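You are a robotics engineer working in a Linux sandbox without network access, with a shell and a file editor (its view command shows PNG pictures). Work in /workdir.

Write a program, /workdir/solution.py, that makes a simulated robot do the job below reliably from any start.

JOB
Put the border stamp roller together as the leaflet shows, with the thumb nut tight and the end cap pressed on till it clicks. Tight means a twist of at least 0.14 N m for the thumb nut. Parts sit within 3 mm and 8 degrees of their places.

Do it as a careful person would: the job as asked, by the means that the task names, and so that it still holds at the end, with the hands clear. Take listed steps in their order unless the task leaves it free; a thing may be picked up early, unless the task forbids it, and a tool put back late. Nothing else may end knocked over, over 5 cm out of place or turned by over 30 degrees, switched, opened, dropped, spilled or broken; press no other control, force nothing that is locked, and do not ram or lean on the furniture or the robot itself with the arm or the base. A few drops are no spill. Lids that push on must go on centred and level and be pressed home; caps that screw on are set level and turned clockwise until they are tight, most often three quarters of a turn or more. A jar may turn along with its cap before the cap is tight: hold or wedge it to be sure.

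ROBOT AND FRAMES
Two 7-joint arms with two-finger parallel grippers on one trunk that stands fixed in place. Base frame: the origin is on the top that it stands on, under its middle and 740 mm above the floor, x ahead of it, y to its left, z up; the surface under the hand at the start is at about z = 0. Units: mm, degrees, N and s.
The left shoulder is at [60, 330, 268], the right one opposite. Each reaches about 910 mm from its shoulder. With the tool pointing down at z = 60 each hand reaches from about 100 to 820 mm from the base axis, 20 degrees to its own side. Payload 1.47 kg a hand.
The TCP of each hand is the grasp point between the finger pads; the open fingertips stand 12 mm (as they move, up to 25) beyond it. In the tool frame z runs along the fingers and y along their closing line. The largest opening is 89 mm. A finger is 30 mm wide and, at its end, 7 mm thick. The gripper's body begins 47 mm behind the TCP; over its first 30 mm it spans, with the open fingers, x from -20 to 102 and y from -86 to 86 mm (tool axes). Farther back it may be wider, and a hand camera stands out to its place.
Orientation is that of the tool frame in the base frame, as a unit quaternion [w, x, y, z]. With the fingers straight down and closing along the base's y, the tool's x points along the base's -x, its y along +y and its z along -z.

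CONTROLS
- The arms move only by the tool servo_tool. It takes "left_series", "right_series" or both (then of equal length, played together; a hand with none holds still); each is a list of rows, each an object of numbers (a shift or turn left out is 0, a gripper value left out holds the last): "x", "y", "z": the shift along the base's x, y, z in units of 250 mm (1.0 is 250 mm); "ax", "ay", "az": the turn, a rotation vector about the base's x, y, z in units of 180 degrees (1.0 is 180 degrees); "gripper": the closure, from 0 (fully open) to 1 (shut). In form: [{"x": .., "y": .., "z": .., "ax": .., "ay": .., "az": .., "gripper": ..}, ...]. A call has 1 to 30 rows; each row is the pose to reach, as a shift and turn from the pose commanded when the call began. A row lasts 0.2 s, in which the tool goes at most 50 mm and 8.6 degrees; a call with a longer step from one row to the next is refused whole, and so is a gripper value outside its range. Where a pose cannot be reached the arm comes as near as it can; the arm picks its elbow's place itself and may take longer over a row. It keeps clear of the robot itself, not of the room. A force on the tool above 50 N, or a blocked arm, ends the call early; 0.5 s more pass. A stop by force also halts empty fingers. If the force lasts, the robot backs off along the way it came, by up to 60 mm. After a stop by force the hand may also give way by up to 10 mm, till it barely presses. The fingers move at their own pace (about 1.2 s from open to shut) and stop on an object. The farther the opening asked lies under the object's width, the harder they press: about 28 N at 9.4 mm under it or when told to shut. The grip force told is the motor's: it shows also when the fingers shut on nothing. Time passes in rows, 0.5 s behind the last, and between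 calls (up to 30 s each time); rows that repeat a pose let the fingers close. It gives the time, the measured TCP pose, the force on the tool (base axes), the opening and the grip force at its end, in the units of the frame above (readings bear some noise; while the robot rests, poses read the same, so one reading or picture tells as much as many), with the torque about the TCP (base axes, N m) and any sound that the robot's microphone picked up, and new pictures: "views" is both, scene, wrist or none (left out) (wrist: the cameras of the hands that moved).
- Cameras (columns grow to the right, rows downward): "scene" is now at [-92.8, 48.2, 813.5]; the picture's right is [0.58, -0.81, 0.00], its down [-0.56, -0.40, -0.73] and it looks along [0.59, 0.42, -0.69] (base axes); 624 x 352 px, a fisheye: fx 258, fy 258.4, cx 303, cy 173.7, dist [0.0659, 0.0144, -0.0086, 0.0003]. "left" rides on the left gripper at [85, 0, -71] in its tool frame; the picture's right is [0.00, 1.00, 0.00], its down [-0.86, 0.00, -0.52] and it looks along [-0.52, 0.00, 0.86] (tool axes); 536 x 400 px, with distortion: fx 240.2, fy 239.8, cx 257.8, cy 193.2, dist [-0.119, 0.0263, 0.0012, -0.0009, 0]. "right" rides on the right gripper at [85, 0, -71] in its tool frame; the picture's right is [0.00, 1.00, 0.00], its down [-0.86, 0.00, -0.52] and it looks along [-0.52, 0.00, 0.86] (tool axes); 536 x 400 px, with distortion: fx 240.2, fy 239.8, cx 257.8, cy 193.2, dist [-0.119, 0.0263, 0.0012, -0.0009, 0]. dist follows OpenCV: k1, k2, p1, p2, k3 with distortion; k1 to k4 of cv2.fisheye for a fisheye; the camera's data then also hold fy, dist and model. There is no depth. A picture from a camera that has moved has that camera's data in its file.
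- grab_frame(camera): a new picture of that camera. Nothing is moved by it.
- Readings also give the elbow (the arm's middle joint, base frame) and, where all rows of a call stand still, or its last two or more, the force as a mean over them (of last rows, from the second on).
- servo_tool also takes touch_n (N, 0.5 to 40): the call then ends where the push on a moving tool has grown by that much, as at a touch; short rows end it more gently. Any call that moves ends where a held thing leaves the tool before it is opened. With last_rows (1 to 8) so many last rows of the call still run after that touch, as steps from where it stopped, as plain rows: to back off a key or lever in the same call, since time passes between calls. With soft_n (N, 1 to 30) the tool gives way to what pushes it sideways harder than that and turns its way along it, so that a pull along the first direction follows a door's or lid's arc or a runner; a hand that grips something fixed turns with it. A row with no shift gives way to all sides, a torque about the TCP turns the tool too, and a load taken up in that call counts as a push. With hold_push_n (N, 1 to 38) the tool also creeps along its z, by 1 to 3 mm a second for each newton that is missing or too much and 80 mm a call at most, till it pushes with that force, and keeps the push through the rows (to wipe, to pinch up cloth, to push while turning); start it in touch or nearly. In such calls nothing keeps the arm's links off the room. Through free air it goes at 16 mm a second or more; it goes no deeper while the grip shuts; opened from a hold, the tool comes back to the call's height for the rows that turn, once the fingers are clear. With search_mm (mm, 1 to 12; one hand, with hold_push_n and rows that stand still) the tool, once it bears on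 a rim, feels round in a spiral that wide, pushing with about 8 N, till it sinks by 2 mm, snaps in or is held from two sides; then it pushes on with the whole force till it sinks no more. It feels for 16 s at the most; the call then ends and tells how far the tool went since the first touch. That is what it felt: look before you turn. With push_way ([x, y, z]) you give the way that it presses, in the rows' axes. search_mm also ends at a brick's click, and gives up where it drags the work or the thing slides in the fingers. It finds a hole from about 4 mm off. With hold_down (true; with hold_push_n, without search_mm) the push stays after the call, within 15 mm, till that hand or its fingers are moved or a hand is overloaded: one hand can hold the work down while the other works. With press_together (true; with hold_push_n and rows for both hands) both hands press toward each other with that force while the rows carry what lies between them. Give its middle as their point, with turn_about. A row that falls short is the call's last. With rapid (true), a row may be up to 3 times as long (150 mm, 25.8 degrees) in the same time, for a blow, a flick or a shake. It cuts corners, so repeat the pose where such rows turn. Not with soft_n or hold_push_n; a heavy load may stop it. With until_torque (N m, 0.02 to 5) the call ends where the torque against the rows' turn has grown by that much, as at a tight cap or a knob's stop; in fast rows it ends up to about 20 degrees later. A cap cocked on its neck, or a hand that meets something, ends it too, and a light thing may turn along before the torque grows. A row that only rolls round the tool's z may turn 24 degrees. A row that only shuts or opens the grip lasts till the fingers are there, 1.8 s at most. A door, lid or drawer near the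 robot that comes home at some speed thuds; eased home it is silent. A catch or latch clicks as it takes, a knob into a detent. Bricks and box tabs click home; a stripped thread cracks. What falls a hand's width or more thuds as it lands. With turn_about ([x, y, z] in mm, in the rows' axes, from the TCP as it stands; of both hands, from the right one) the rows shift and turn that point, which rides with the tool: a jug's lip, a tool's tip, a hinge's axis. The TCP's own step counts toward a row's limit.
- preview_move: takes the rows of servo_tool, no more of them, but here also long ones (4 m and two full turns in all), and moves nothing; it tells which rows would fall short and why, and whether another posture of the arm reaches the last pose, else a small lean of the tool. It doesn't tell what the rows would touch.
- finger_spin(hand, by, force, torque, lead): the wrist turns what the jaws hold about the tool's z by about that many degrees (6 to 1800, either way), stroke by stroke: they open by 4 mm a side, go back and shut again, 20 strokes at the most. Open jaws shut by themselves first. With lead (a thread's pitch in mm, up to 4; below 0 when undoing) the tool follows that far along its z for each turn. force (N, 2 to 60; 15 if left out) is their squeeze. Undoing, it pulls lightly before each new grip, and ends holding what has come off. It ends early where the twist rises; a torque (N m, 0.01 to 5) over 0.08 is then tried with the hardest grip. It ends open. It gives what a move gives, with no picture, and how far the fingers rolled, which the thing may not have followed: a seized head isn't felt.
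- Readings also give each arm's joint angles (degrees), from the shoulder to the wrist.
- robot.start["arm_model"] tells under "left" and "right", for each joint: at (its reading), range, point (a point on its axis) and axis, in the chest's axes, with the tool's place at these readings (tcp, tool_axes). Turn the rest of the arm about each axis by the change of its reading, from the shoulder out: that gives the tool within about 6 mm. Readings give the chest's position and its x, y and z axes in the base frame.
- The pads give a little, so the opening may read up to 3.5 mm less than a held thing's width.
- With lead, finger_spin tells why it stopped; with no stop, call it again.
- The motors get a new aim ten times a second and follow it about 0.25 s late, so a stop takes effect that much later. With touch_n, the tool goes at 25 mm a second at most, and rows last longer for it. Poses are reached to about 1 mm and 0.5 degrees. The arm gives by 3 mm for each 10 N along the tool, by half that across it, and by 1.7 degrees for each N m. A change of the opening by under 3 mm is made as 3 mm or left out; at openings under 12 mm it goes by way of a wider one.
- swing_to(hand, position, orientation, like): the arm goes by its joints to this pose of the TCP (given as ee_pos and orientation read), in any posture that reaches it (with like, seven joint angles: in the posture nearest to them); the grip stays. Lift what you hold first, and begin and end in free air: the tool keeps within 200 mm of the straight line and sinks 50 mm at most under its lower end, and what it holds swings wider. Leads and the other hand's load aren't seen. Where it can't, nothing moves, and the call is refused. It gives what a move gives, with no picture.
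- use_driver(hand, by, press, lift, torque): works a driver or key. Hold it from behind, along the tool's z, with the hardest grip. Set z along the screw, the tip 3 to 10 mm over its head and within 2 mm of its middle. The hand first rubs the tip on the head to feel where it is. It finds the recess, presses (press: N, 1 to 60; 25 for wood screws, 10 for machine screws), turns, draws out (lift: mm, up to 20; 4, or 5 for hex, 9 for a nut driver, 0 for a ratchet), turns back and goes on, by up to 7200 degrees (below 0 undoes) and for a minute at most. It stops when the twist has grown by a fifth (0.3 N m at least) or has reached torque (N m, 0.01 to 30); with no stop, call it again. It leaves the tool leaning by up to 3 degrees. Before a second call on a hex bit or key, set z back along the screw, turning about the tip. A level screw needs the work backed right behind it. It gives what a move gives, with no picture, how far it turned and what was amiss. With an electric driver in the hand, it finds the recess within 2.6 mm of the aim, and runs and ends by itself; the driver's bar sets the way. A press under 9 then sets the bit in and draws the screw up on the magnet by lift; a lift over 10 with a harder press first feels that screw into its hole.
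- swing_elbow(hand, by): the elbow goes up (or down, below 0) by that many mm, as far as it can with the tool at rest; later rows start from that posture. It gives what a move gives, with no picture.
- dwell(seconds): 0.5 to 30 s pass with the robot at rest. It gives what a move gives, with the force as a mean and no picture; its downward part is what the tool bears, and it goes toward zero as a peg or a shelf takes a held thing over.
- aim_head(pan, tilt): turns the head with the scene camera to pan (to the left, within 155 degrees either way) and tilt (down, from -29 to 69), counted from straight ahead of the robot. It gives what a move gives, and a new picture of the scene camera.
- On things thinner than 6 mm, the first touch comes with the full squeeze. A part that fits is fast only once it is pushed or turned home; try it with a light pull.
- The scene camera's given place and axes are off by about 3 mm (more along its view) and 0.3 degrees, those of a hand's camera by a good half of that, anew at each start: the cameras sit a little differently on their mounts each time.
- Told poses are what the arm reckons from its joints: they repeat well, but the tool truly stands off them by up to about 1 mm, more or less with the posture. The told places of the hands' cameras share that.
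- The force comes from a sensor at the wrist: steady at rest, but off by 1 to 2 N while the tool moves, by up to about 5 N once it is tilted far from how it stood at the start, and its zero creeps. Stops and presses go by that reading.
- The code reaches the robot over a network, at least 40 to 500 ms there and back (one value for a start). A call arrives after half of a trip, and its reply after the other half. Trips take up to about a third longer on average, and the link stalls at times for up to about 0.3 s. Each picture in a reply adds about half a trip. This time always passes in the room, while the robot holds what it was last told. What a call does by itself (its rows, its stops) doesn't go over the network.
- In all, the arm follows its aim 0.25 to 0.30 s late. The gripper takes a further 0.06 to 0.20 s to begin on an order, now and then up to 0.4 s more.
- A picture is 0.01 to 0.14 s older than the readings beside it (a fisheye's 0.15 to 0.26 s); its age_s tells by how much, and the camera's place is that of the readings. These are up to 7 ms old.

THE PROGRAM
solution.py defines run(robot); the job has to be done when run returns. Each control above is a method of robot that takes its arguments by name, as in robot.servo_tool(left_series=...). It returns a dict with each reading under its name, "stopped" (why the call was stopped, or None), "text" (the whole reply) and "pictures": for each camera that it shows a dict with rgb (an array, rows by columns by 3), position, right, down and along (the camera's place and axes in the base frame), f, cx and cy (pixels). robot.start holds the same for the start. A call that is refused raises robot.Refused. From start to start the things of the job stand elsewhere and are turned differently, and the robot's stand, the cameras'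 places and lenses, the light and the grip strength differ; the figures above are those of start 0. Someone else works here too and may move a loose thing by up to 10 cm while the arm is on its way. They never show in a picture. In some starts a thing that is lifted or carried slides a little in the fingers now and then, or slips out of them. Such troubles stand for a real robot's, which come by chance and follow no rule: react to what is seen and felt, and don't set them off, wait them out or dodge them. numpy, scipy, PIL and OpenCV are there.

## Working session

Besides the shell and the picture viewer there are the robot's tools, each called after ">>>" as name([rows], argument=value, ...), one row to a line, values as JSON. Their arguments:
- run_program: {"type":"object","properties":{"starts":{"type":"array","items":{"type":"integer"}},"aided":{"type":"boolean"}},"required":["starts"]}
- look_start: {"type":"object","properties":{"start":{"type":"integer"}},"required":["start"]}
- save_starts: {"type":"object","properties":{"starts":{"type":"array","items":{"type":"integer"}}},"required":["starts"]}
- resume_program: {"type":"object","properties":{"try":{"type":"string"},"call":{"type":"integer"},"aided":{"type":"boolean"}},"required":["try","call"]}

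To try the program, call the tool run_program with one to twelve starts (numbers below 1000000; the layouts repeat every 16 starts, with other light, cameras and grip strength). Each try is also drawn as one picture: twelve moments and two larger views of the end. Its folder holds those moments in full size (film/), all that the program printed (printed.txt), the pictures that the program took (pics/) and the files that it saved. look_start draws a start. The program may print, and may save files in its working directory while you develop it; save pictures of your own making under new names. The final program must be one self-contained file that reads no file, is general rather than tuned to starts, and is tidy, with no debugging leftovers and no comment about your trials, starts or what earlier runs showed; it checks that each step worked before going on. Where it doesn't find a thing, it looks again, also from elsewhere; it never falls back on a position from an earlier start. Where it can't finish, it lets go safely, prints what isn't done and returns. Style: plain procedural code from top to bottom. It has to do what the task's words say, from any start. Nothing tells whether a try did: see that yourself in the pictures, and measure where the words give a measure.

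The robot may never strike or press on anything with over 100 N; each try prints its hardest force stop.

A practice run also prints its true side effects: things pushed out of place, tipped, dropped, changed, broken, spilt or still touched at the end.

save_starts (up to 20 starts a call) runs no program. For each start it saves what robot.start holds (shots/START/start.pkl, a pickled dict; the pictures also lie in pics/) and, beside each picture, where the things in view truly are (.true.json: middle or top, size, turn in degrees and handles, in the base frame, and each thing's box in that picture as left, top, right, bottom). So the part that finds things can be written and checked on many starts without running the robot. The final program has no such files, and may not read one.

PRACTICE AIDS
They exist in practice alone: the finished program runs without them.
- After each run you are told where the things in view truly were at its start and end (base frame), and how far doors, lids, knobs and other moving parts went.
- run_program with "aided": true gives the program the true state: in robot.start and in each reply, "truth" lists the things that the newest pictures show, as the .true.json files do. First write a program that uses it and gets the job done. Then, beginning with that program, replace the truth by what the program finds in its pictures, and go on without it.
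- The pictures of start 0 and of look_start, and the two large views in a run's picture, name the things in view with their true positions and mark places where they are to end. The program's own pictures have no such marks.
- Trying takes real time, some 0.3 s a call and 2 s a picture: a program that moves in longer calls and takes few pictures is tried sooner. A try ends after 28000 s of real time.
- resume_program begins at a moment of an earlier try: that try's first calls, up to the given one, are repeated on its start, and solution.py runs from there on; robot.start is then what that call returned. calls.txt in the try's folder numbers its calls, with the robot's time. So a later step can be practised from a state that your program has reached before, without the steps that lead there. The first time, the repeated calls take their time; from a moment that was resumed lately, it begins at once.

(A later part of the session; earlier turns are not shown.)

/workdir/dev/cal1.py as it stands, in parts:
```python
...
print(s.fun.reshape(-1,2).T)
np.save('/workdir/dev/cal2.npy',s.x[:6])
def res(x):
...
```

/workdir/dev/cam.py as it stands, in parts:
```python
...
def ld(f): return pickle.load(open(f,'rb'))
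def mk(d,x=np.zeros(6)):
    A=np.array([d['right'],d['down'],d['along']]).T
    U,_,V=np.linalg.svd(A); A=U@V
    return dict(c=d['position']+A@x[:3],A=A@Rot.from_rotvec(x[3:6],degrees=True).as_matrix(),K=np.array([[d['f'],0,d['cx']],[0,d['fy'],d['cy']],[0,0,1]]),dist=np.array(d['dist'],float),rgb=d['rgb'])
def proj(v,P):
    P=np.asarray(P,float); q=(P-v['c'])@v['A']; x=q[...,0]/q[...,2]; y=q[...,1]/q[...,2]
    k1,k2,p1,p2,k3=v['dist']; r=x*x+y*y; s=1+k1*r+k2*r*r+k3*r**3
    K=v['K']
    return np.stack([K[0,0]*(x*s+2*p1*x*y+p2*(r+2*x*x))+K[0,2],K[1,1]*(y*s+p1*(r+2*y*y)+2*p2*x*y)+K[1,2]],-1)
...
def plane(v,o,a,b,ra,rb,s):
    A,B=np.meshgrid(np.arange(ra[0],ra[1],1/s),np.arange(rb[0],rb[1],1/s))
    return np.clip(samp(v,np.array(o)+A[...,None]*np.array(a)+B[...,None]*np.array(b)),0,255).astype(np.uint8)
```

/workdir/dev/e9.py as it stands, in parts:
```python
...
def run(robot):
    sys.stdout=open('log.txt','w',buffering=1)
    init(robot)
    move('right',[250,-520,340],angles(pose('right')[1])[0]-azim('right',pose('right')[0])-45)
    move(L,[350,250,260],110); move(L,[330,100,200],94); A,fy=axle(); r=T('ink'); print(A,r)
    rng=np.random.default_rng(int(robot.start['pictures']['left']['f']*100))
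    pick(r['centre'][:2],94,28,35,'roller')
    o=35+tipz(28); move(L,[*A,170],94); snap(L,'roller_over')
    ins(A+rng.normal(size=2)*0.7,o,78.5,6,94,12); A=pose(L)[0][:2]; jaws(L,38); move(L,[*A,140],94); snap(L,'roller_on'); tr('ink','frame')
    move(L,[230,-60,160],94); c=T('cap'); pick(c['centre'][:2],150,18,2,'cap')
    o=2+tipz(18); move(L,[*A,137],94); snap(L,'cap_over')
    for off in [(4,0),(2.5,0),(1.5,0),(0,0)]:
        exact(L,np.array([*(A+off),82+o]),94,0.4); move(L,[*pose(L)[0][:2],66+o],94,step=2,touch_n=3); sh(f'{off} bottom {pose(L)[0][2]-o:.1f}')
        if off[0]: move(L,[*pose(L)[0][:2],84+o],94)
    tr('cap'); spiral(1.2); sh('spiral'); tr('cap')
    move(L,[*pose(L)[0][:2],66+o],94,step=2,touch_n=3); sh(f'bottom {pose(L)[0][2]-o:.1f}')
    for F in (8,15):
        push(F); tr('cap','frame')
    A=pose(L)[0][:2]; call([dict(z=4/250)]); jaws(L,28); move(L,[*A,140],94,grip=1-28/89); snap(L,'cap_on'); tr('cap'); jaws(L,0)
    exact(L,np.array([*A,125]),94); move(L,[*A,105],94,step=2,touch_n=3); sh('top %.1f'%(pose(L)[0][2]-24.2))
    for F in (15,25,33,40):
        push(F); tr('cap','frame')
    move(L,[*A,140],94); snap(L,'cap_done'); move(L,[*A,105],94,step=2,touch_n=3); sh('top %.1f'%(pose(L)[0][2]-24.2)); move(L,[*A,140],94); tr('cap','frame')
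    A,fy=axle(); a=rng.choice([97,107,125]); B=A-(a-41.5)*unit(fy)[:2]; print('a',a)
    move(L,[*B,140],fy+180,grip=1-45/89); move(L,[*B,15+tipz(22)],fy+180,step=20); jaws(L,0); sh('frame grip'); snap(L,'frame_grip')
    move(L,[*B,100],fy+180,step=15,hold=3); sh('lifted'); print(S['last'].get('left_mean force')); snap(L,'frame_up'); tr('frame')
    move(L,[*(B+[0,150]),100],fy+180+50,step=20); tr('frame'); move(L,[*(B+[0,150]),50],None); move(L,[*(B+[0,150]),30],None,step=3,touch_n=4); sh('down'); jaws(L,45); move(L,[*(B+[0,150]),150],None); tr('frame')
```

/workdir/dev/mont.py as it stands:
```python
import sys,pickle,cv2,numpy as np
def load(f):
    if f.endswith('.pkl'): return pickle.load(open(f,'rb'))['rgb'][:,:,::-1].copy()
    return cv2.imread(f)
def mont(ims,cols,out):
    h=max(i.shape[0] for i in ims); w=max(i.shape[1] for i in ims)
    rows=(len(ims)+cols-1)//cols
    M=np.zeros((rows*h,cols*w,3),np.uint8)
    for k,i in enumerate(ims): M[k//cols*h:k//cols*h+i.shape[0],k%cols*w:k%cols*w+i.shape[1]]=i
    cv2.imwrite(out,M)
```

View /tmp/m.png

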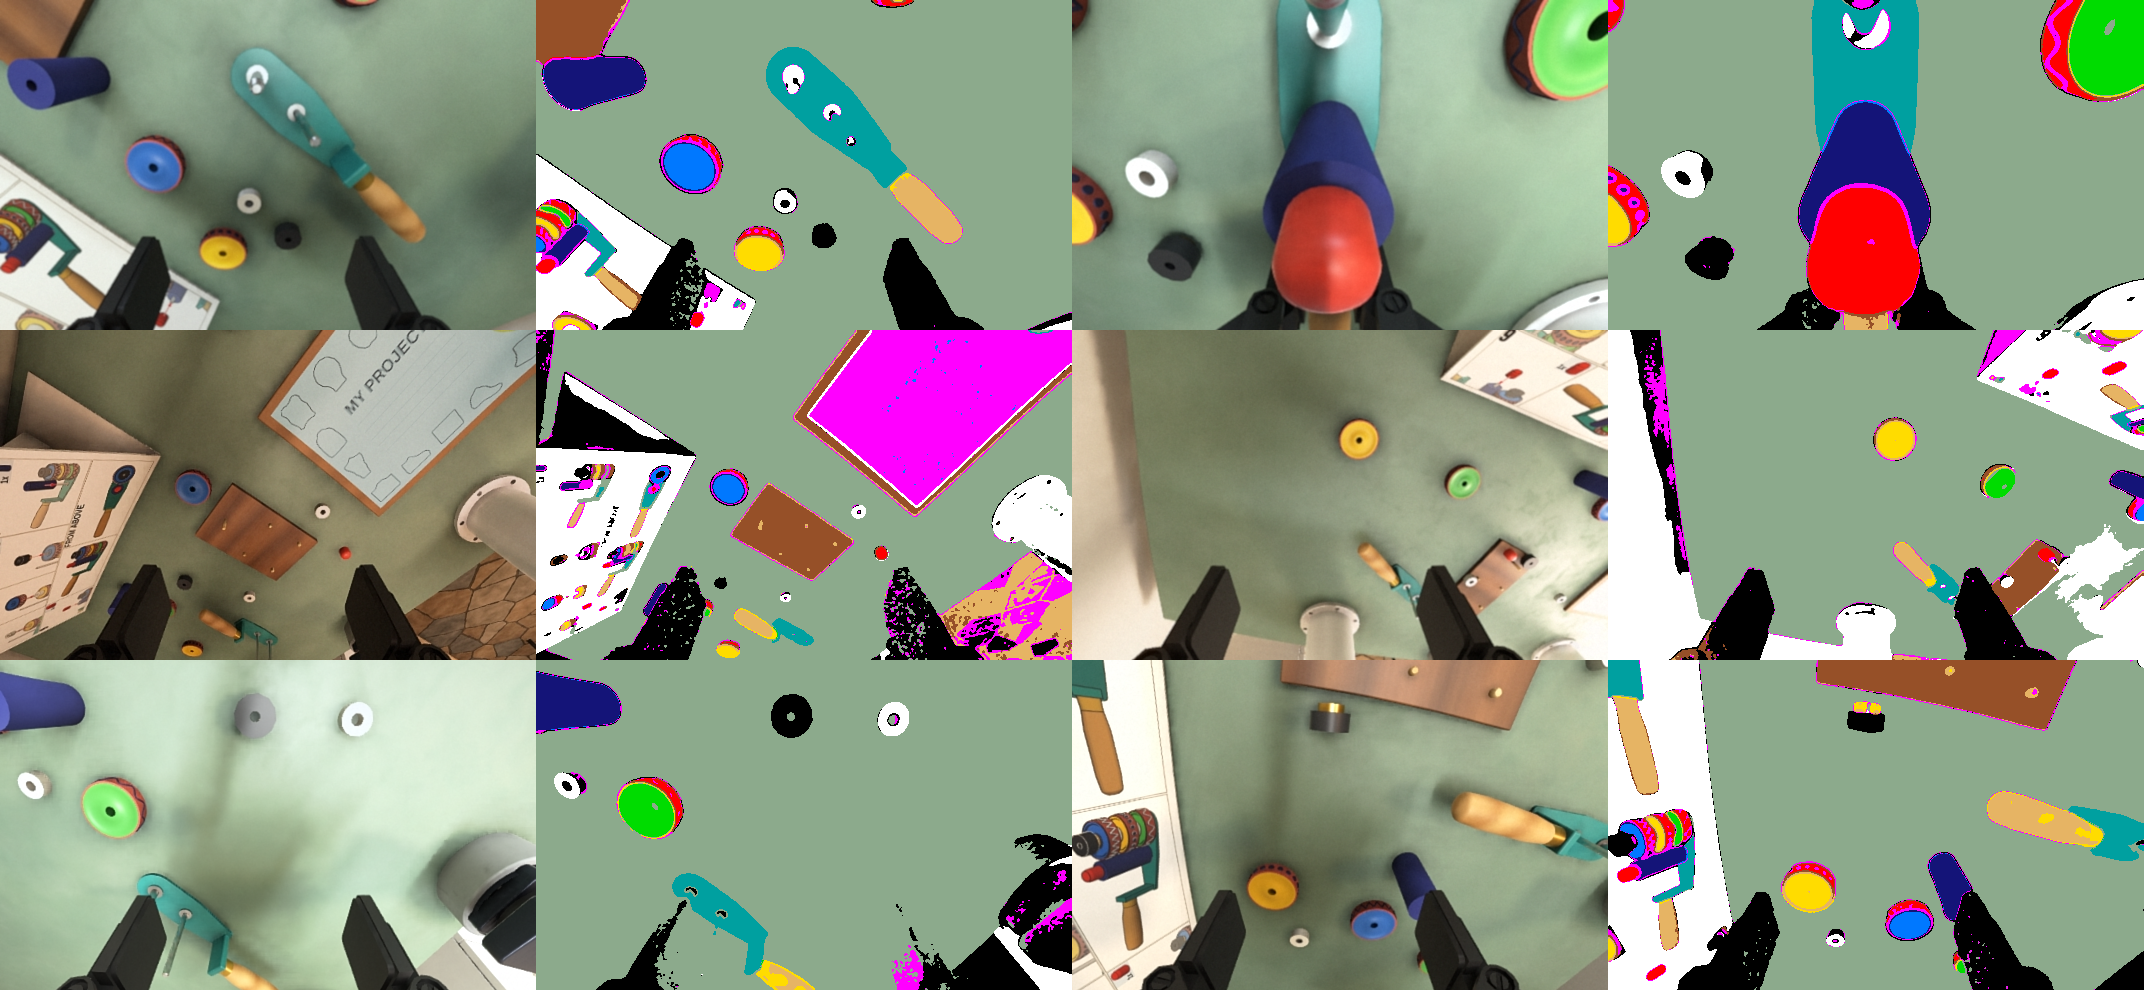

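View /tmp/m2.png

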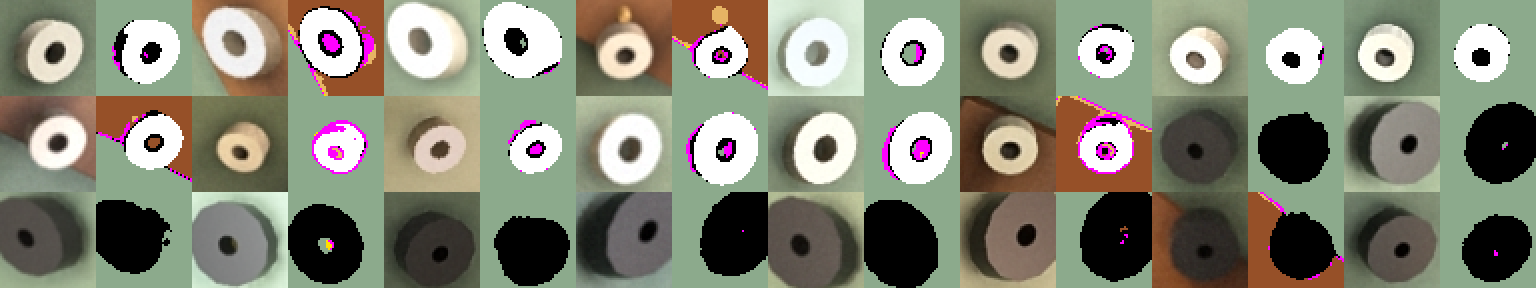

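```bash
cd /workdir/dev; cat > /tmp/a.py <<'E'
import sys; sys.path.insert(0,'/workdir/dev')
from cam import *; from mont import *
def grid(v,o,a,b,ra,rb,s,g):
    im=plane(v,o,a,b,ra,rb,s)[:,:,::-1].copy()
    for t in range(ra[0],ra[1],g):
        x=int((t-ra[0])*s); cv2.line(im,(x,0),(x,2000),(255,128,0),1); cv2.putText(im,str(t),(x+1,12),0,0.35,(0,0,0))
    for t in range(rb[0],rb[1],g):
        y=int((t-rb[0])*s); cv2.line(im,(0,y),(2000,y),(255,128,0),1); cv2.putText(im,str(t),(1,y-1),0,0.35,(0,0,0))
    return im
v=mk(ld('/workdir/runs/010_start4/side_x.pkl'))
a=grid(v,[0,0,0],[1,0,0],[0,0,-1],(-120,160),(-400,40),1.6,40)
d=ld(glob.glob('/workdir/runs/010_start8/c*frame.pkl')[0]); v=mk(d); t=[t for t in d['truth'] if 'frame' in t['name']][0]
u=np.array([np.cos(np.radians(t['yaw'])),np.sin(np.radians(t['yaw'])),0])
b=grid(v,np.r_[t['centre'][:2],4]+89*u,[-u[1],u[0],0],-u,(-30,30),(-30,110),5,10)
d=ld('/workdir/runs/012_start2/frame_grip.pkl'); v=mk(d,np.load('/workdir/dev/cal2.npy'))
im=d['rgb'].astype(int); m=((im[...,0]-im[...,1]>55)&(im[...,0]-im[...,2]>55)).astype(np.uint8); m[:170]=0; m[315:]=0; m[:,:190]=0; m[:,330:]=0
P=np.argwhere(m)[:,::-1]; th=np.linspace(0,2*np.pi,72,endpoint=False); D=np.c_[np.cos(th),np.sin(th)]; h=(P@D.T).max(0)+.3
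def model(x):
    s=np.linspace(0,np.pi/2,8); prof=[(9,-9)]+[(9-x[3]+x[3]*np.cos(k),9-x[4]+x[4]*np.sin(k)) for k in s]
    return np.concatenate([np.c_[D*r,0*th+z] for r,z in prof])+x[:3]
r=least_squares(lambda x:(proj(v,model(x))@D.T).max(0)-h,[302,172,78,6,6]); print(r.x,r.fun.std())
mont([a,b,load('/workdir/runs/007_start2/'+sorted(__import__('os').listdir('/workdir/runs/007_start2'))[0])],3,'/tmp/m.png')
E
python3 /tmp/a.py; ls ../runs/007_start2; grep -n "blue" ../runs/006_start2/printed.txt | tail -3 | cut -c1-250
```

```text
[301.44 172.17  78.27   8.23   5.36] 0.6771229368243468
blue_on.pkl
calls.txt
film
film.png
pics
printed.txt
solution.py
thumb_grip.pkl
40:blue above (0, 2) [308.  127.7 108.6] F [-0.1, 0.2, -0.3] T [-0.03, -0.01, -0.01] w 52.1 27.6
43:blue above (0, 0) [308.1 125.2 107.8] F [-0.2, 0.2, -0.2] T [-0.03, -0.01, -0.01] w 52.1 28.0
46:[('roller frame', [301.0, 216.0, 40.0], 0, -86.0), ('blue stamp wheel', [315.0, 21.0, 13.0], 166, 114.0)]
```

View /tmp/m.png

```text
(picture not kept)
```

```bash
cd /workdir/dev; python3 -c "
from mont import *
fs=['../runs/006_start2/%s.pkl'%n for n in 'green_over spacer_over yellow_over blue_over blue_on thumb_over'.split()]
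mont([load(f) for f in fs],3,'/tmp/m2.png')
"
```

```text
(no output)
```

View /tmp/m2.png

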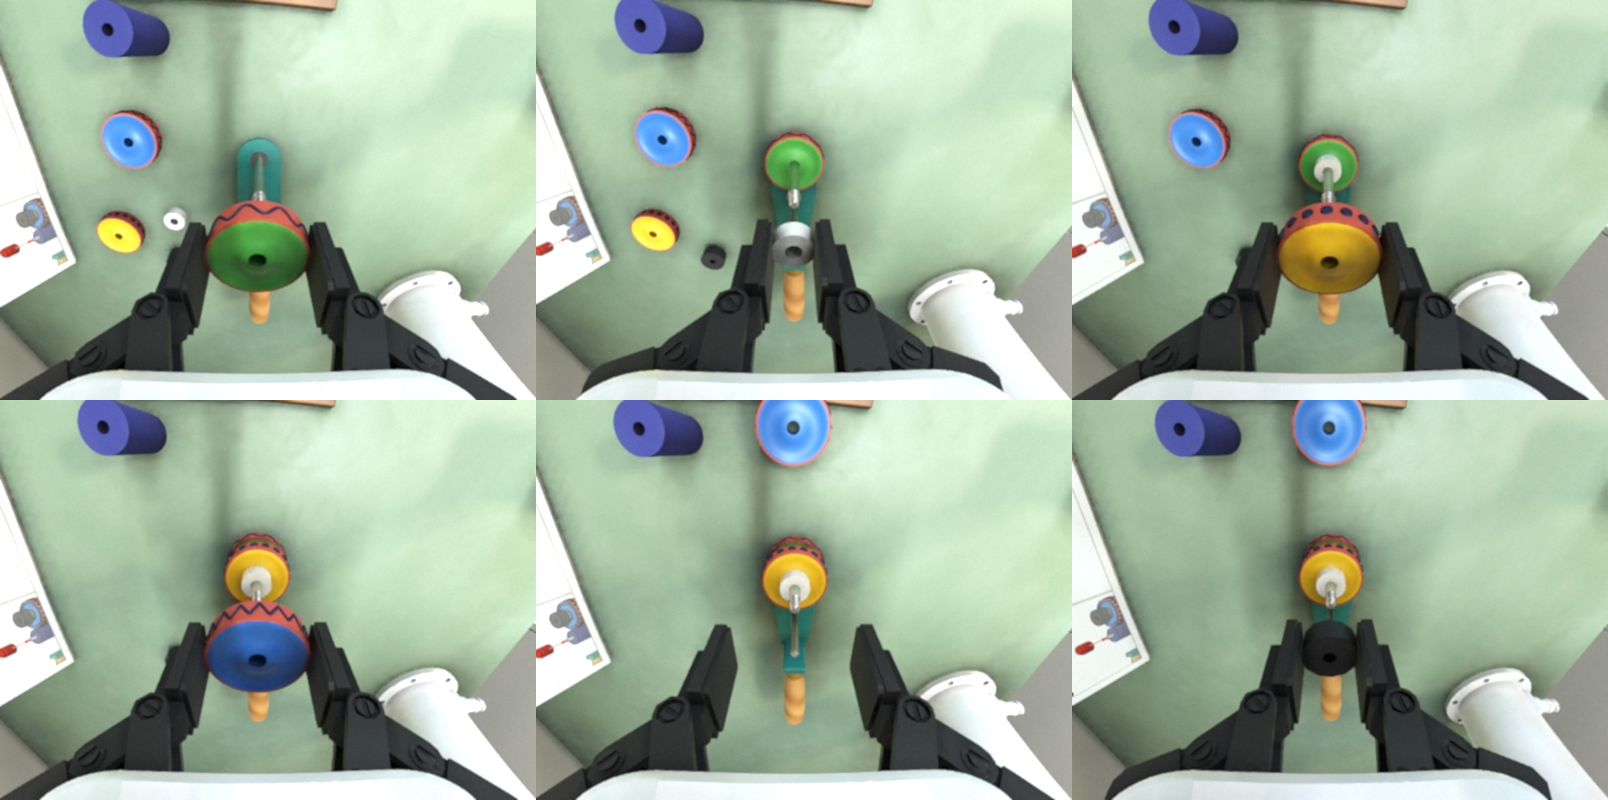

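```bash
cd /workdir/src; cat > a_base.py <<'E'
"""Put the border stamp roller together with the left arm and its hand camera.

Lengths are in mm, angles in degrees and places in the base frame. The hand's pose is a
position, a heading (the way its camera faces, seen from above) and a lean (how far the
fingers point toward that heading). A thing's pose is a pair (origin, axes). A step that
goes wrong raises RuntimeError and is then tried again from a fresh look.
"""
import itertools

import cv2
import numpy as np
from scipy import ndimage
from scipy.optimize import least_squares
from scipy.spatial.transform import Rotation

# The robot.
UP = np.array([0.0, 0.0, 1.0])
SHOULDER = np.array([60.0, 330.0, 268.0])
RIGHT_SHOULDER = np.array([60.0, -330.0, 268.0])
RIGHT_REST = np.array([250.0, -520.0, 340.0])
COLUMNS = [((60, 330), 66, 235), ((60, -330), 95, 215), ((0, 0), 80, 190)]  # place, radius, berth
FULL_OPENING = 89.0
LOOK_HEIGHT = 122.0
LEAN_RANGE = (-60.0, 34.0)

# Colours: the hues and least saturation of each, and how tall things of that colour stand.
(TABLE, GREEN, YELLOW, WOOD, BOARD, RED, NAVY, BLUE, SHEET, TEAL,
 WHITE, DARK, OTHER, UNSEEN) = range(14)
HUES = [(TABLE, 203, 268, 0.0), (GREEN, 210, 252, 0.40), (YELLOW, 264, 290, 0.27),
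        (WOOD, 290, 308, 0.25), (BOARD, 308, 336, 0.15), (RED, 336, 361, 0.30),
        (NAVY, 70, 113, 0.22), (BLUE, 113, 150, 0.20), (SHEET, 150, 172, 0.10),
        (TEAL, 172, 203, 0.16)]
TALL = np.array([0, 25, 36, 36, 11, 28, 72, 25, 11, 6, 20, 20, 20, 255], np.uint8)

# The parts. A profile lists (radius, height above the middle) of what has the part's colour;
# a band is the stretch of the axis that the fingers can hold; a gap is left under their tips.
WHEEL = dict(radius=26.0, height=14.0, profile=[(23.8, 7)], band=(-7, 7), gap=2.0, sided=False)
PARTS = {
    'green wheel': dict(WHEEL, colours=[GREEN]),
    'yellow wheel': dict(WHEEL, colours=[YELLOW]),
    'blue wheel': dict(WHEEL, colours=[BLUE]),
    'spacer': dict(colours=[WHITE, DARK], radius=11.0, height=10.0, band=(-5, 5), gap=2.0,
                   sided=False, profile=[(11, -5), (11, 5)]),
    'thumb nut': dict(colours=[DARK, WHITE], radius=14.0, height=17.0, band=(-3.5, 8.5), gap=5.0,
                      sided=True, profile=[(14, -3.5), (14, 8.5)]),
    'ink roller': dict(colours=[NAVY], radius=14.0, height=62.0, band=(-31, 31), gap=33.0,
                       sided=False, profile=[(14, -31), (14, 31)]),
    'end cap': dict(colours=[RED], radius=9.0, height=18.0, band=(-9, 5), gap=2.0, sided=True,
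                    profile=[(9, -9), (9, 3.6), (7.9, 6.3), (4.9, 8.3), (1, 9)]),
}

# The frame: its origin is under the outer axle and its x axis runs toward the handle.
INNER_AXLE = 41.5
BRACKET = 97.0
HANDLE_END = 199.0
AXLE_TIP = 81.0
PLATE_TOP = 4.0
PLATE_SIDE = ([(-20 * np.cos(a), 20 * np.sin(a)) for a in np.linspace(0, np.pi / 2, 10)]
              + [(INNER_AXLE, 22.0), (92.0, 15.6)])

# The leaflet's steps: the part, its axle, and the heights of the part's underside when it is
# safely on that axle and when it is home.
STEPS = [('green wheel', 0.0, 58.0, 6.0), ('spacer', 0.0, 58.0, 20.0),
         ('yellow wheel', 0.0, 58.0, 30.0), ('spacer', 0.0, 58.0, 44.0),
         ('blue wheel', 0.0, 60.0, 54.0), ('thumb nut', 0.0, 77.0, 69.0),
         ('ink roller', INNER_AXLE, 40.0, 6.0), ('end cap', INNER_AXLE, 73.0, 69.0)]
THREAD_PITCH = 1.0
THREAD_TURN = 6 * 360.0
TIGHT = 0.14

# The map of the table: its corner, the size of a cell and the number of cells.
MAP_CORNER = np.array([-200.0, -700.0])
CELL = 2.0
MAP_SHAPE = (500, 950)

job = {}


# ---------------------------------------------------------------- geometry

def wrap(angle):
    return (angle + 180.0) % 360.0 - 180.0


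def unit(heading):
    angle = np.radians(heading)
    return np.stack([np.cos(angle), np.sin(angle), 0.0 * angle], -1)


def bearing(vector):
    return np.degrees(np.arctan2(vector[..., 1], vector[..., 0]))


def apart(a, b):
    """Distance as seen from above."""
    return np.linalg.norm(np.asarray(a)[..., :2] - np.asarray(b)[..., :2], axis=-1)


def at_height(point, height):
    return np.array([point[0], point[1], height], float)


def excess(value):
    return np.maximum(value, 0.0)


def turn(vector):
    return Rotation.from_rotvec(vector, degrees=True).as_matrix()


def tool_axes(heading, lean):
    ahead, sine, cosine = unit(heading), np.sin(np.radians(lean)), np.cos(np.radians(lean))
    return np.column_stack([-cosine * ahead - sine * UP, unit(heading + 90),
                            sine * ahead - cosine * UP])


def to_base(pose, points):
    return np.asarray(points) @ pose[1].T + pose[0]


def to_own(pose, points):
    return (np.asarray(points) - pose[0]) @ pose[1]


def grid(*values):
    return np.stack(np.meshgrid(*values, indexing='ij'), -1).reshape(-1, len(values)).astype(float)


def rings(profile, count=48):
    circle = unit(np.arange(count) * 360.0 / count)
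    return np.concatenate([radius * circle + height * UP for radius, height in profile])


def half_height(part, upness):
    """How far a part reaches below its middle; upness is the vertical share of its axis."""
    return abs(upness) * part['height'] / 2 + part['radius'] * np.sqrt(excess(1 - upness ** 2))


def fingertip(opening):
    """How far the fingertips stand beyond the TCP; they swing on 55 mm links."""
    return np.sqrt(55.0 ** 2 - (opening / 2 - 9.0) ** 2) - 30.0


def finger_points(opening):
    inner, tip, across = opening / 2, fingertip(opening), np.linspace(-15, 15, 7)
    return np.concatenate([grid(across, inner + np.array([0, 4, 7.5]), [tip]),
                           grid(across, inner + np.array([0, 11, 15]), tip - np.array([9, 25, 42])),
                           grid([-13, 13], [inner + 15, inner + 28], [tip - 54]),
                           grid([-7, 7], [20, 56 + 0.68 * inner], [tip - 75])])


def hand_points(opening):
    """Points on the fingers, palm, camera and wrist, in the tool frame."""
    finger = finger_points(opening)
    return np.concatenate([finger, finger * [1, -1, 1],
                           grid([-20, 5, 30], np.linspace(-52, 52, 7), [-47, -75]),
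                           grid([-58, -35], [-18, 0, 18], [-80, -125]),
                           grid([75, 92], [-16, 0, 16], [-65]), grid([105], [-16, 0, 16], [-88]),
                           grid([-42, 42], [-45, 0, 45], [-160, -210, -260])])
E
cat > b_see.py <<'E'


# ---------------------------------------------------------------- pictures

def project(view, points):
    local = to_own(view['pose'], points)
    x, y = np.moveaxis(local[..., :2] / np.maximum(local[..., 2:], 1.0), -1, 0).clip(-4, 4)
    k1, k2, p1, p2, k3 = view['dist']
    r2 = x * x + y * y
    scale = 1 + r2 * (k1 + r2 * (k2 + r2 * k3))
    scale = np.where(r2 < 4, scale, 1.0)
    bent = np.stack([x * scale + 2 * p1 * x * y + p2 * (r2 + 2 * x * x),
                     y * scale + 2 * p2 * x * y + p1 * (r2 + 2 * y * y)], -1)
    return bent * view['focal'] + view['middle']


def ray(view, pixel):
    """The line of sight through a pixel, one unit deep along the camera's axis."""
    bent = ((pixel - view['middle']) / view['focal']).reshape(1, 1, 2)
    x, y = cv2.undistortPoints(bent, np.eye(3), view['dist'])[0, 0]
    return view['pose'][1] @ [x, y, 1.0]


def point_seen(view, pixel, height):
    origin, sight = view['pose'][0], ray(view, pixel)
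    return origin + sight * (height - origin[2]) / min(sight[2], -0.05)


def colours_at(view, pixels):
    """Colours at these pixels; the picture's border, and so all beyond it, is UNSEEN."""
    rows, columns = view['colours'].shape
    pixels = np.rint(pixels).astype(int)
    return view['colours'][pixels[..., 1].clip(0, rows - 1), pixels[..., 0].clip(0, columns - 1)]


def fill_hull(image, pixels, value):
    cv2.fillConvexPoly(image, cv2.convexHull(np.rint(pixels).astype(np.int32)), int(value))


def sort_colours(rgb):
    """Name each pixel's colour, with the green table top as the reference for the light."""
    logs = np.log(cv2.GaussianBlur(rgb, (0, 0), 0.8) + 12)
    red, blue, light = logs[..., 0] - logs[..., 1], logs[..., 2] - logs[..., 1], logs.mean(2)
    greenish = ((red + blue < -0.15) & (abs(red + 0.08) < 0.2) & (abs(blue + 0.22) < 0.2)
                & (light > 4.2))
    greenish[300:] = False
    if greenish.sum() > 5000:
        job['table tones'].append([np.median(layer[greenish]) for layer in (red, blue, light)])
    tones = np.array(job['table tones'] or [(-0.08, -0.19, 5.0)])
    red = red - np.median(tones[:, 0]) - 0.11
    blue = blue - np.median(tones[:, 1]) - 0.14
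    light = light - tones[-1, 2]
    hue, saturation = np.degrees(np.arctan2(blue, red)) % 360, np.hypot(red, blue)
    colours = np.full(hue.shape, OTHER, np.uint8)
    for colour, low, high, least in HUES:
        colours[(hue >= low) & (hue < high) & (saturation > least)] = colour
    grey = (abs(red + blue) < 0.11) & (abs(red - blue - 0.04) < 0.25)
    colours[grey] = np.where(light[grey] > 0.05, WHITE, DARK)
    colours[(light < -1.1) & (saturation < 0.22)] = DARK
    return colours


def corrected(view, mount):
    """The view with the camera shifted and turned on its mount."""
    origin, axes = view['told pose']
    return dict(view, pose=(origin + axes @ mount[:3], axes @ turn(mount[3:6])))


def make_view(picture, opening):
    rgb = picture['rgb'].astype(np.float32)
    axes = np.column_stack([picture['right'], picture['down'], picture['along']])
    view = {'told pose': (np.array(picture['position'], float),
                          Rotation.from_matrix(axes).as_matrix()),
            'focal': np.array([picture['f'], picture['fy']]),
            'middle': np.array([picture['cx'], picture['cy']]),
            'dist': np.array(picture['dist'], float),
            'tones': 3 * rgb - 2 * rgb.mean(2, keepdims=True),
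            'colours': sort_colours(rgb)}
    view = corrected(view, job['mount'])
    colours = view['colours']
    for side in (1, -1):
        finger = to_base(tool_pose(), finger_points(opening) * [1.15, side, 1])
        fill_hull(colours, project(view, finger), UNSEEN)
    colours[0] = colours[int(picture['cy']) + 150:] = colours[:, 0] = colours[:, -1] = UNSEEN
    return view


def take_view():
    picture = job['robot'].grab_frame(camera='left')['pictures']['left']
    return make_view(picture, job['reading']['left_opening'])


def blobs(view, name):
    """Patches that may be this thing, as (score, pixel, place)."""
    if name == 'frame':
        colours, area, height = [TEAL], 3600.0, 8.0
    else:
        part = PARTS[name]
        colours, area, height = part['colours'], np.pi * part['radius'] ** 2, part['height'] / 2
        area = max(area, part['radius'] * part['height'] * 1.6)
    mask = np.isin(view['colours'], colours).astype(np.uint8)
    mask = cv2.morphologyEx(mask, cv2.MORPH_OPEN, np.ones((3, 3), np.uint8))
    found = []
    for contour in cv2.findContours(mask, cv2.RETR_LIST, cv2.CHAIN_APPROX_NONE)[0]:
        hull = cv2.convexHull(contour)
        moments = cv2.moments(hull)
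        if moments['m00'] < 40 or cv2.contourArea(contour, True) > 0:
            continue
        pixel = np.array([moments['m10'], moments['m01']]) / moments['m00']
        place = point_seen(view, pixel, height)
        sight = to_own(view['pose'], place)
        distance = np.linalg.norm(sight)
        size = moments['m00'] * sight[2] ** 3 / distance / view['focal'].prod() / area
        if not 0.3 < size < 4 or apart(place, view['pose'][0]) > 1.3 * view['pose'][0][2]:
            continue
        spokes = contour[:, 0] - pixel
        outward = spokes / (np.linalg.norm(spokes, axis=1, keepdims=True) + 1e-6)
        around = colours_at(view, pixel + spokes + outward * np.array([4, 8, 12])[:, None, None])
        around = around[around != UNSEEN]
        within = colours_at(view, pixel + spokes * np.array([0.55, 0.75])[:, None, None])
        ground = (np.isin(around, [TABLE, BOARD, SHEET]).sum()
                  + 0.5 * np.isin(around, [TEAL, GREEN, YELLOW, BLUE, OTHER]).sum()
                  - 0.5 * np.isin(around, [WHITE, DARK]).sum()) / (len(around) + 1)
        score = (ground * np.mean(within == colours[0]) ** 0.5
                 * (cv2.contourArea(contour) / moments['m00'])
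                 * min(1.0, size / 0.7, 1.6 / size))
        if score > 0.15:
            found.append((score, pixel, place))
    return found


# ---------------------------------------------------------------- fitting outlines

def outline(view, pose, corners, count):
    """Evenly spaced points on the outline of a convex body, and its normals in the picture."""
    pixels = project(view, to_base(pose, corners))
    order = cv2.convexHull(pixels.astype(np.float32), returnPoints=False)[:, 0]
    order = np.append(order, order[0])
    sides = np.diff(pixels[order], axis=0)
    lengths = np.linalg.norm(sides, axis=1) + 1e-9
    run = np.append(0, np.cumsum(lengths))
    stations = (np.arange(count) + 0.5) * run[-1] / count
    points = np.column_stack([np.interp(stations, run, column) for column in corners[order].T])
    side = np.searchsorted(run, stations) - 1
    return points, sides[side, ::-1] * [1, -1] / lengths[side, None]


def find_edges(view, pixels, normals, inside, outside, reach):
    """Seek an edge between two sets of colours along each normal: offsets, weights, visibility."""
    offsets = np.arange(-reach - 3, reach + 3.1, 0.25)
    lines = (pixels[:, None] + normals[:, None] * offsets[:, None]).astype(np.float32)
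    tones = cv2.remap(view['tones'], lines, None, cv2.INTER_CUBIC)
    slope = np.linalg.norm(ndimage.gaussian_filter1d(tones, 2.5, axis=1, order=1), axis=2)
    slope *= slope == ndimage.maximum_filter1d(slope, 3, axis=1)
    colours = colours_at(view, lines)
    before, after = (ndimage.uniform_filter1d(np.isin(colours, side) * 1.0, 9, axis=1)
                     for side in (inside, outside))
    gate, slope = before[:, 4:-20] * after[:, 20:-4], slope[:, 12:-12]
    rows, best = np.arange(len(pixels)), np.argmax(gate ** 2 * np.sqrt(slope), axis=1)
    weights = (gate[rows, best] > 0.3) * np.minimum(slope[rows, best] / 8, 1.0)
    middle = len(offsets) // 2
    visible = (colours[:, middle - 8:middle + 9] != UNSEEN).all(1)
    return offsets[12:-12][best], weights * visible, visible


def part_shape(name, middle=(0, 0, 0)):
    """A shape is (corners, colours inside its outline, colours outside, number of samples)."""
    part = PARTS[name]
    outside = [colour for colour in range(UNSEEN) if colour not in part['colours']]
    return rings(part['profile']) + middle, part['colours'], outside, 60


def plate_shape():
    corners = [(x, y * side, z) for x, y in PLATE_SIDE for side in (1, -1) for z in (0, PLATE_TOP)]
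    return np.array(corners), [TEAL], [TABLE], 120


def match_edges(views, shapes, pose, reach):
    matches = []
    for view, (corners, inside, outside, count) in itertools.product(views, shapes):
        points, normals = outline(view, pose, corners, count)
        pixels = project(view, to_base(pose, points))
        offsets, weights, visible = find_edges(view, pixels, normals, inside, outside, reach)
        matches.append(dict(view=view, points=points, normals=normals, weights=weights,
                            visible=visible, offsets=offsets,
                            edges=pixels + normals * offsets[:, None]))
    return matches


def agreement(views, shapes, pose):
    """The share of the outlines that lies on matching edges in the pictures."""
    matches = match_edges(views, shapes, pose, 3)
    close = sum(np.sum((m['weights'] > 0.1) / (1 + (m['offsets'] / 1.2) ** 4)) for m in matches)
    return close / sum(max(m['visible'].sum(), 0.5 * len(m['visible'])) for m in matches)


def nudged(pose, change):
    return pose[0] + change[:3], turn(change[3:]) @ pose[1]


def edge_errors(matches, pose):
    return np.concatenate([np.sum((m['edges'] - project(m['view'], to_base(pose, m['points'])))
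                                  * m['normals'], axis=1) for m in matches])


def fit(views, shapes, pose, freedoms, reaches=(8, 6, 4, 3, 2)):
    """Pull the shapes onto the edges. Each row of freedoms is a shift and a turn they may make."""
    for reach in reaches:
        matches = match_edges(views, shapes, pose, reach)
        weights = np.concatenate([m['weights'] for m in matches])
        errors = edge_errors(matches, pose)
        slopes = np.column_stack([10 * (errors - edge_errors(matches, nudged(pose, 0.1 * freedom)))
                                  for freedom in freedoms])
        change = np.zeros(len(freedoms))
        for scale in np.geomspace(reach, reach / 5, 6):
            weighted = slopes.T * weights / (1 + ((errors - slopes @ change) / scale) ** 2)
            change = np.linalg.solve(weighted @ slopes + 0.02 * np.eye(len(change)),
                                     weighted @ errors)
        pose = nudged(pose, change @ freedoms)
    return pose


def crossing(views, pixels):
    """The point nearest to the lines of sight through these pixels."""
    sights = [ray(view, pixel) for view, pixel in zip(views, pixels)]
    across = [np.eye(3) - np.outer(sight, sight) / (sight @ sight) for sight in sights]
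    return np.linalg.lstsq(sum(across), sum(a @ view['pose'][0] for a, view in zip(across, views)),
                           rcond=None)[0]


def collar_down(views, pose):
    """The nut's pose, turned end for end if its brass collar shows on the other side."""
    flipped = (to_base(pose, [0, 0, 5]), pose[1] @ turn([180, 0, 0]))
    collar = rings([(7, -6), (6, -8.5)], 24)
    brass = [np.mean([np.isin(colours_at(view, project(view, to_base(option, collar))),
                              [YELLOW, WOOD]) for view in views]) + 0.08 * option[1][2, 2]
             for option in (pose, flipped)]
    return pose if brass[0] >= brass[1] else flipped


def fit_part(views, name, middle):
    """How the part stands or lies about this point, and how well that agrees with the views."""
    part, shapes, free = PARTS[name], [part_shape(name)], np.eye(6)
    guesses = [np.eye(3), turn([180, 0, 0])] + [turn(90 * unit(h)) for h in range(0, 360, 45)]
    coloured = np.mean([part['profile'][0][1], part['profile'][-1][1]])
    best, quality = None, -1.0
    for axes in guesses:
        pose = fit(views, shapes, (middle - coloured * axes[:, 2], axes), free[:3], (8, 5))
        pose = fit(views, shapes, pose, free)
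        face_down = 'wheel' in name and pose[1][:, 2] @ (views[1]['pose'][0] - pose[0]) < 0
        score = 0.0 if face_down else agreement(views, shapes, pose)
        if score > quality + 0.02:
            best, quality = pose, score
        if quality > 0.9 and best[1][2, 2] > 0.99:
            break
    if name == 'thumb nut':
        best = collar_down(views, best)
    if abs(best[1][2, 2]) > 0.98:
        axes = guesses[int(part['sided'] and best[1][2, 2] < 0)]
        best = fit(views, shapes, (best[0], axes), free[:3], (3, 2))
        for floor in (0.0, 10.0):
            resting = at_height(best[0], floor + part['height'] / 2)
            if abs(resting[2] - best[0][2]) < 3.5:
                best = fit(views, shapes, (resting, axes), free[:2], (3, 2))
    return best, quality


def frame_at(place, heading):
    return at_height(place, 0.0), turn(heading * UP)


def home(step):
    """Where the middle of a step's part belongs, in the frame's own axes."""
    name, axle, _, underside = step
    return np.array([axle, 0.0, underside + PARTS[name]['height'] / 2])


def fit_frame(view, pose):
    """The frame's pose from its plate and its topmost wheel, and how well it agrees."""
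    wheels = [part_shape(step[0], home(step)) for step in job['mounted'] if 'wheel' in step[0]]
    shapes = [plate_shape()] + wheels[-1:]
    pose = fit([view], shapes, pose, np.eye(6)[[0, 1, 5]], (12, 8, 5, 3, 2))
    return pose, agreement([view], shapes, pose)


def search_frame(view, place):
    """The rough pose of the frame whose plate shows about this place, from its colours."""
    marks = [(grid(range(-10, 91, 20), [-12, 12], [PLATE_TOP]), [TEAL], 1.0),
             (grid([-12, 0, 12], [-12, 12], [PLATE_TOP]), [GREEN, YELLOW, BLUE, RED], 1.0),
             (grid(range(120, 191, 14), [0], [36]), [WOOD, YELLOW], 1.5),
             (grid([40, 65, 90], [-29, 29], [0]), [TABLE], 0.5),
             (np.array([(-36, 0, 0), (HANDLE_END + 12, 0, 36)]), [TABLE], 1.0),
             (np.array([(BRACKET, 0, 46)]), [TEAL], 2.0)]
    shifts = grid(np.arange(-85, -9, 4), np.arange(-20, 21, 4), [0])
    best = (-1.0, None)
    for heading in range(0, 360, 4):
        axes = turn(heading * UP)
        origins = at_height(place, 0) + shifts @ axes.T
        score = 0.0
        for points, colours, weight in marks:
            seen = colours_at(view, project(view, origins[:, None] + points @ axes.T))
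            score = score + weight * (np.isin(seen, colours) + 0.4 * (seen == UNSEEN)).sum(1)
        if score.max() > best[0]:
            best = (score.max(), (origins[score > score.max() - 0.1].mean(0), axes))
    return best[1]
E
cd ../dev; cat > off.py <<'E'
import glob,pickle,sys,time,numpy as np
np.set_printoptions(precision=2, suppress=True, linewidth=200)
for f in sorted(glob.glob('/workdir/src/[a-z]_*.py')): exec(compile(open(f).read(),f,'exec'))
if 'tool_pose' not in globals():
    def tool_pose(): r=job['reading']; return np.array(r['left_ee_pos'],float),Rotation.from_quat(r['left_orientation'],scalar_first=True).as_matrix()
def reset(): job.update({'table tones':[],'mount':np.zeros(6),'mounted':[]})
def vw(f):
    d=pickle.load(open(f,'rb')); job['reading']=d['state']; v=make_view(d,d['state']['left_opening']); v['truth']=d['truth']; v['rgb']=d['rgb']; return v
runs=sorted(glob.glob('/workdir/runs/009_*')+glob.glob('/workdir/runs/010_*'),key=lambda r:int(r.split('start')[1])%16)
TN={'green wheel':'green','yellow wheel':'yellow','blue wheel':'blue','spacer':'spacer','thumb nut':'thumb','ink roller':'ink','end cap':'end','frame':'frame'}
E
cat > t1.py <<'E'
exec(open('/workdir/dev/off.py').read())
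LAY=pickle.load(open('lay.pkl','rb'))
for r in runs:
    reset(); n=int(r.split('start')[1])%16; t0=time.time()
    vs=[vw(f) for f in sorted(glob.glob(r+'/s[0-9].pkl'))]; o=[]
    for name,k in TN.items():
        T=[np.array(t['centre'][:2])+(45*unit(t['yaw'])[:2] if k=='frame' else 0) for t in LAY[n] if k in t['name']]
        B=[b for v in vs for b in blobs(v,name)]
        good=[max([b[0] for b in B if apart(b[2],t)<25],default=0) for t in T]
        bad=max([b for b in B if min(apart(b[2],t) for t in T)>40],key=lambda b:b[0],default=None)
        o.append(k[:3]+' '+','.join('%.2f'%g for g in good)+('' if bad is None or bad[0]<.3 else ' [%.2f %d,%d]'%(bad[0],*bad[2][:2])))
    print(n,' | '.join(o),'%.1f'%(time.time()-t0))
E
python3 t1.py
```

```text
0 gre 0.88 | yel 0.87 [0.32 255,-211] | blu 0.47 | spa 0.98,0.97 [0.49 439,-223] | thu 0.97 [0.74 553,76] | ink 0.95 | end 0.97 [0.46 373,529] | fra 0.74 0.2
1 gre 0.87 | yel 0.92 | blu 0.62 | spa 0.95,0.97 [0.34 542,199] | thu 0.96 [0.43 383,-200] | ink 0.97 | end 0.98 | fra 0.88 0.2
2 gre 0.90 | yel 0.88 | blu 0.64 | spa 0.97,0.98 | thu 0.98 | ink 0.93 | end 0.98 [0.35 441,202] | fra 0.85 0.1
3 gre 0.88 | yel 0.84 | blu 0.57 | spa 0.91,0.98 [0.33 544,192] | thu 0.92 | ink 0.96 | end 0.91 [0.53 440,371] | fra 0.72 0.1
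4 gre 0.90 | yel 0.92 | blu 0.55 | spa 0.98,0.97 [0.31 542,202] | thu 0.97 | ink 0.88 | end 0.96 [0.39 357,35] | fra 0.77 0.1
5 gre 0.74 | yel 0.85 [0.33 229,-174] | blu 0.69 | spa 0.93,0.96 [0.84 546,130] | thu 0.97 | ink 0.92 | end 0.98 [0.46 367,-324] | fra 0.90 0.2
6 gre 0.85 | yel 0.90 | blu 0.66 | spa 0.97,0.97 [0.32 540,200] | thu 0.80 | ink 0.95 | end 0.97 [0.39 424,44] | fra 0.80 0.1
7 gre 0.73 | yel 0.83 | blu 0.57 | spa 0.98,0.98 [0.44 320,-72] | thu 0.97 | ink 0.95 | end 0.98 [0.58 374,136] | fra 0.75 0.1
8 gre 0.82 | yel 0.83 | blu 0.65 | spa 0.97,0.94 [0.34 330,94] | thu 0.98 [0.48 747,-65] | ink 0.95 | end 0.98 [0.41 446,220] | fra 0.76 0.1
9 gre 0.89 | yel 0.90 [0.63 65,436] | blu 0.59 | spa 0.95,0.97 | thu 0.97 [0.52 402,-72] | ink 0.90 | end 0.97 | fra 0.76 0.1
10 gre 0.86 | yel 0.94 [0.69 330,254] | blu 0.58 | spa 0.97,0.92 [0.57 393,125] | thu 0.97 | ink 0.93 | end 0.97 [0.32 424,209] | fra 0.87 0.1
11 gre 0.84 | yel 0.94 | blu 0.61 | spa 0.98,0.97 [0.61 358,-124] | thu 0.93 | ink 0.96 | end 0.97 [0.67 376,116] | fra 0.88 0.2
12 gre 0.90 | yel 0.95 | blu 0.61 | spa 0.98,0.97 | thu 0.96 | ink 0.97 | end 0.98 [0.33 385,187] | fra 0.79 0.2
13 gre 0.76 | yel 0.84 [0.59 318,-251] | blu 0.54 | spa 0.98,0.98 [0.34 358,-280] | thu 0.92 | ink 0.96 | end 0.98 [0.51 440,379] | fra 0.83 0.2
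14 gre 0.87 | yel 0.87 [0.65 315,-252] | blu 0.60 | spa 0.98,0.95 [0.36 240,91] | thu 0.95 | ink 0.95 | end 0.99 [0.46 388,386] | fra 0.76 0.2
15 gre 0.85 | yel 0.89 | blu 0.79 | spa 0.98,0.94 [0.50 378,-212] | thu 0.97 | ink 0.90 | end 0.97 [0.47 427,315] | fra 0.82 0.2
```

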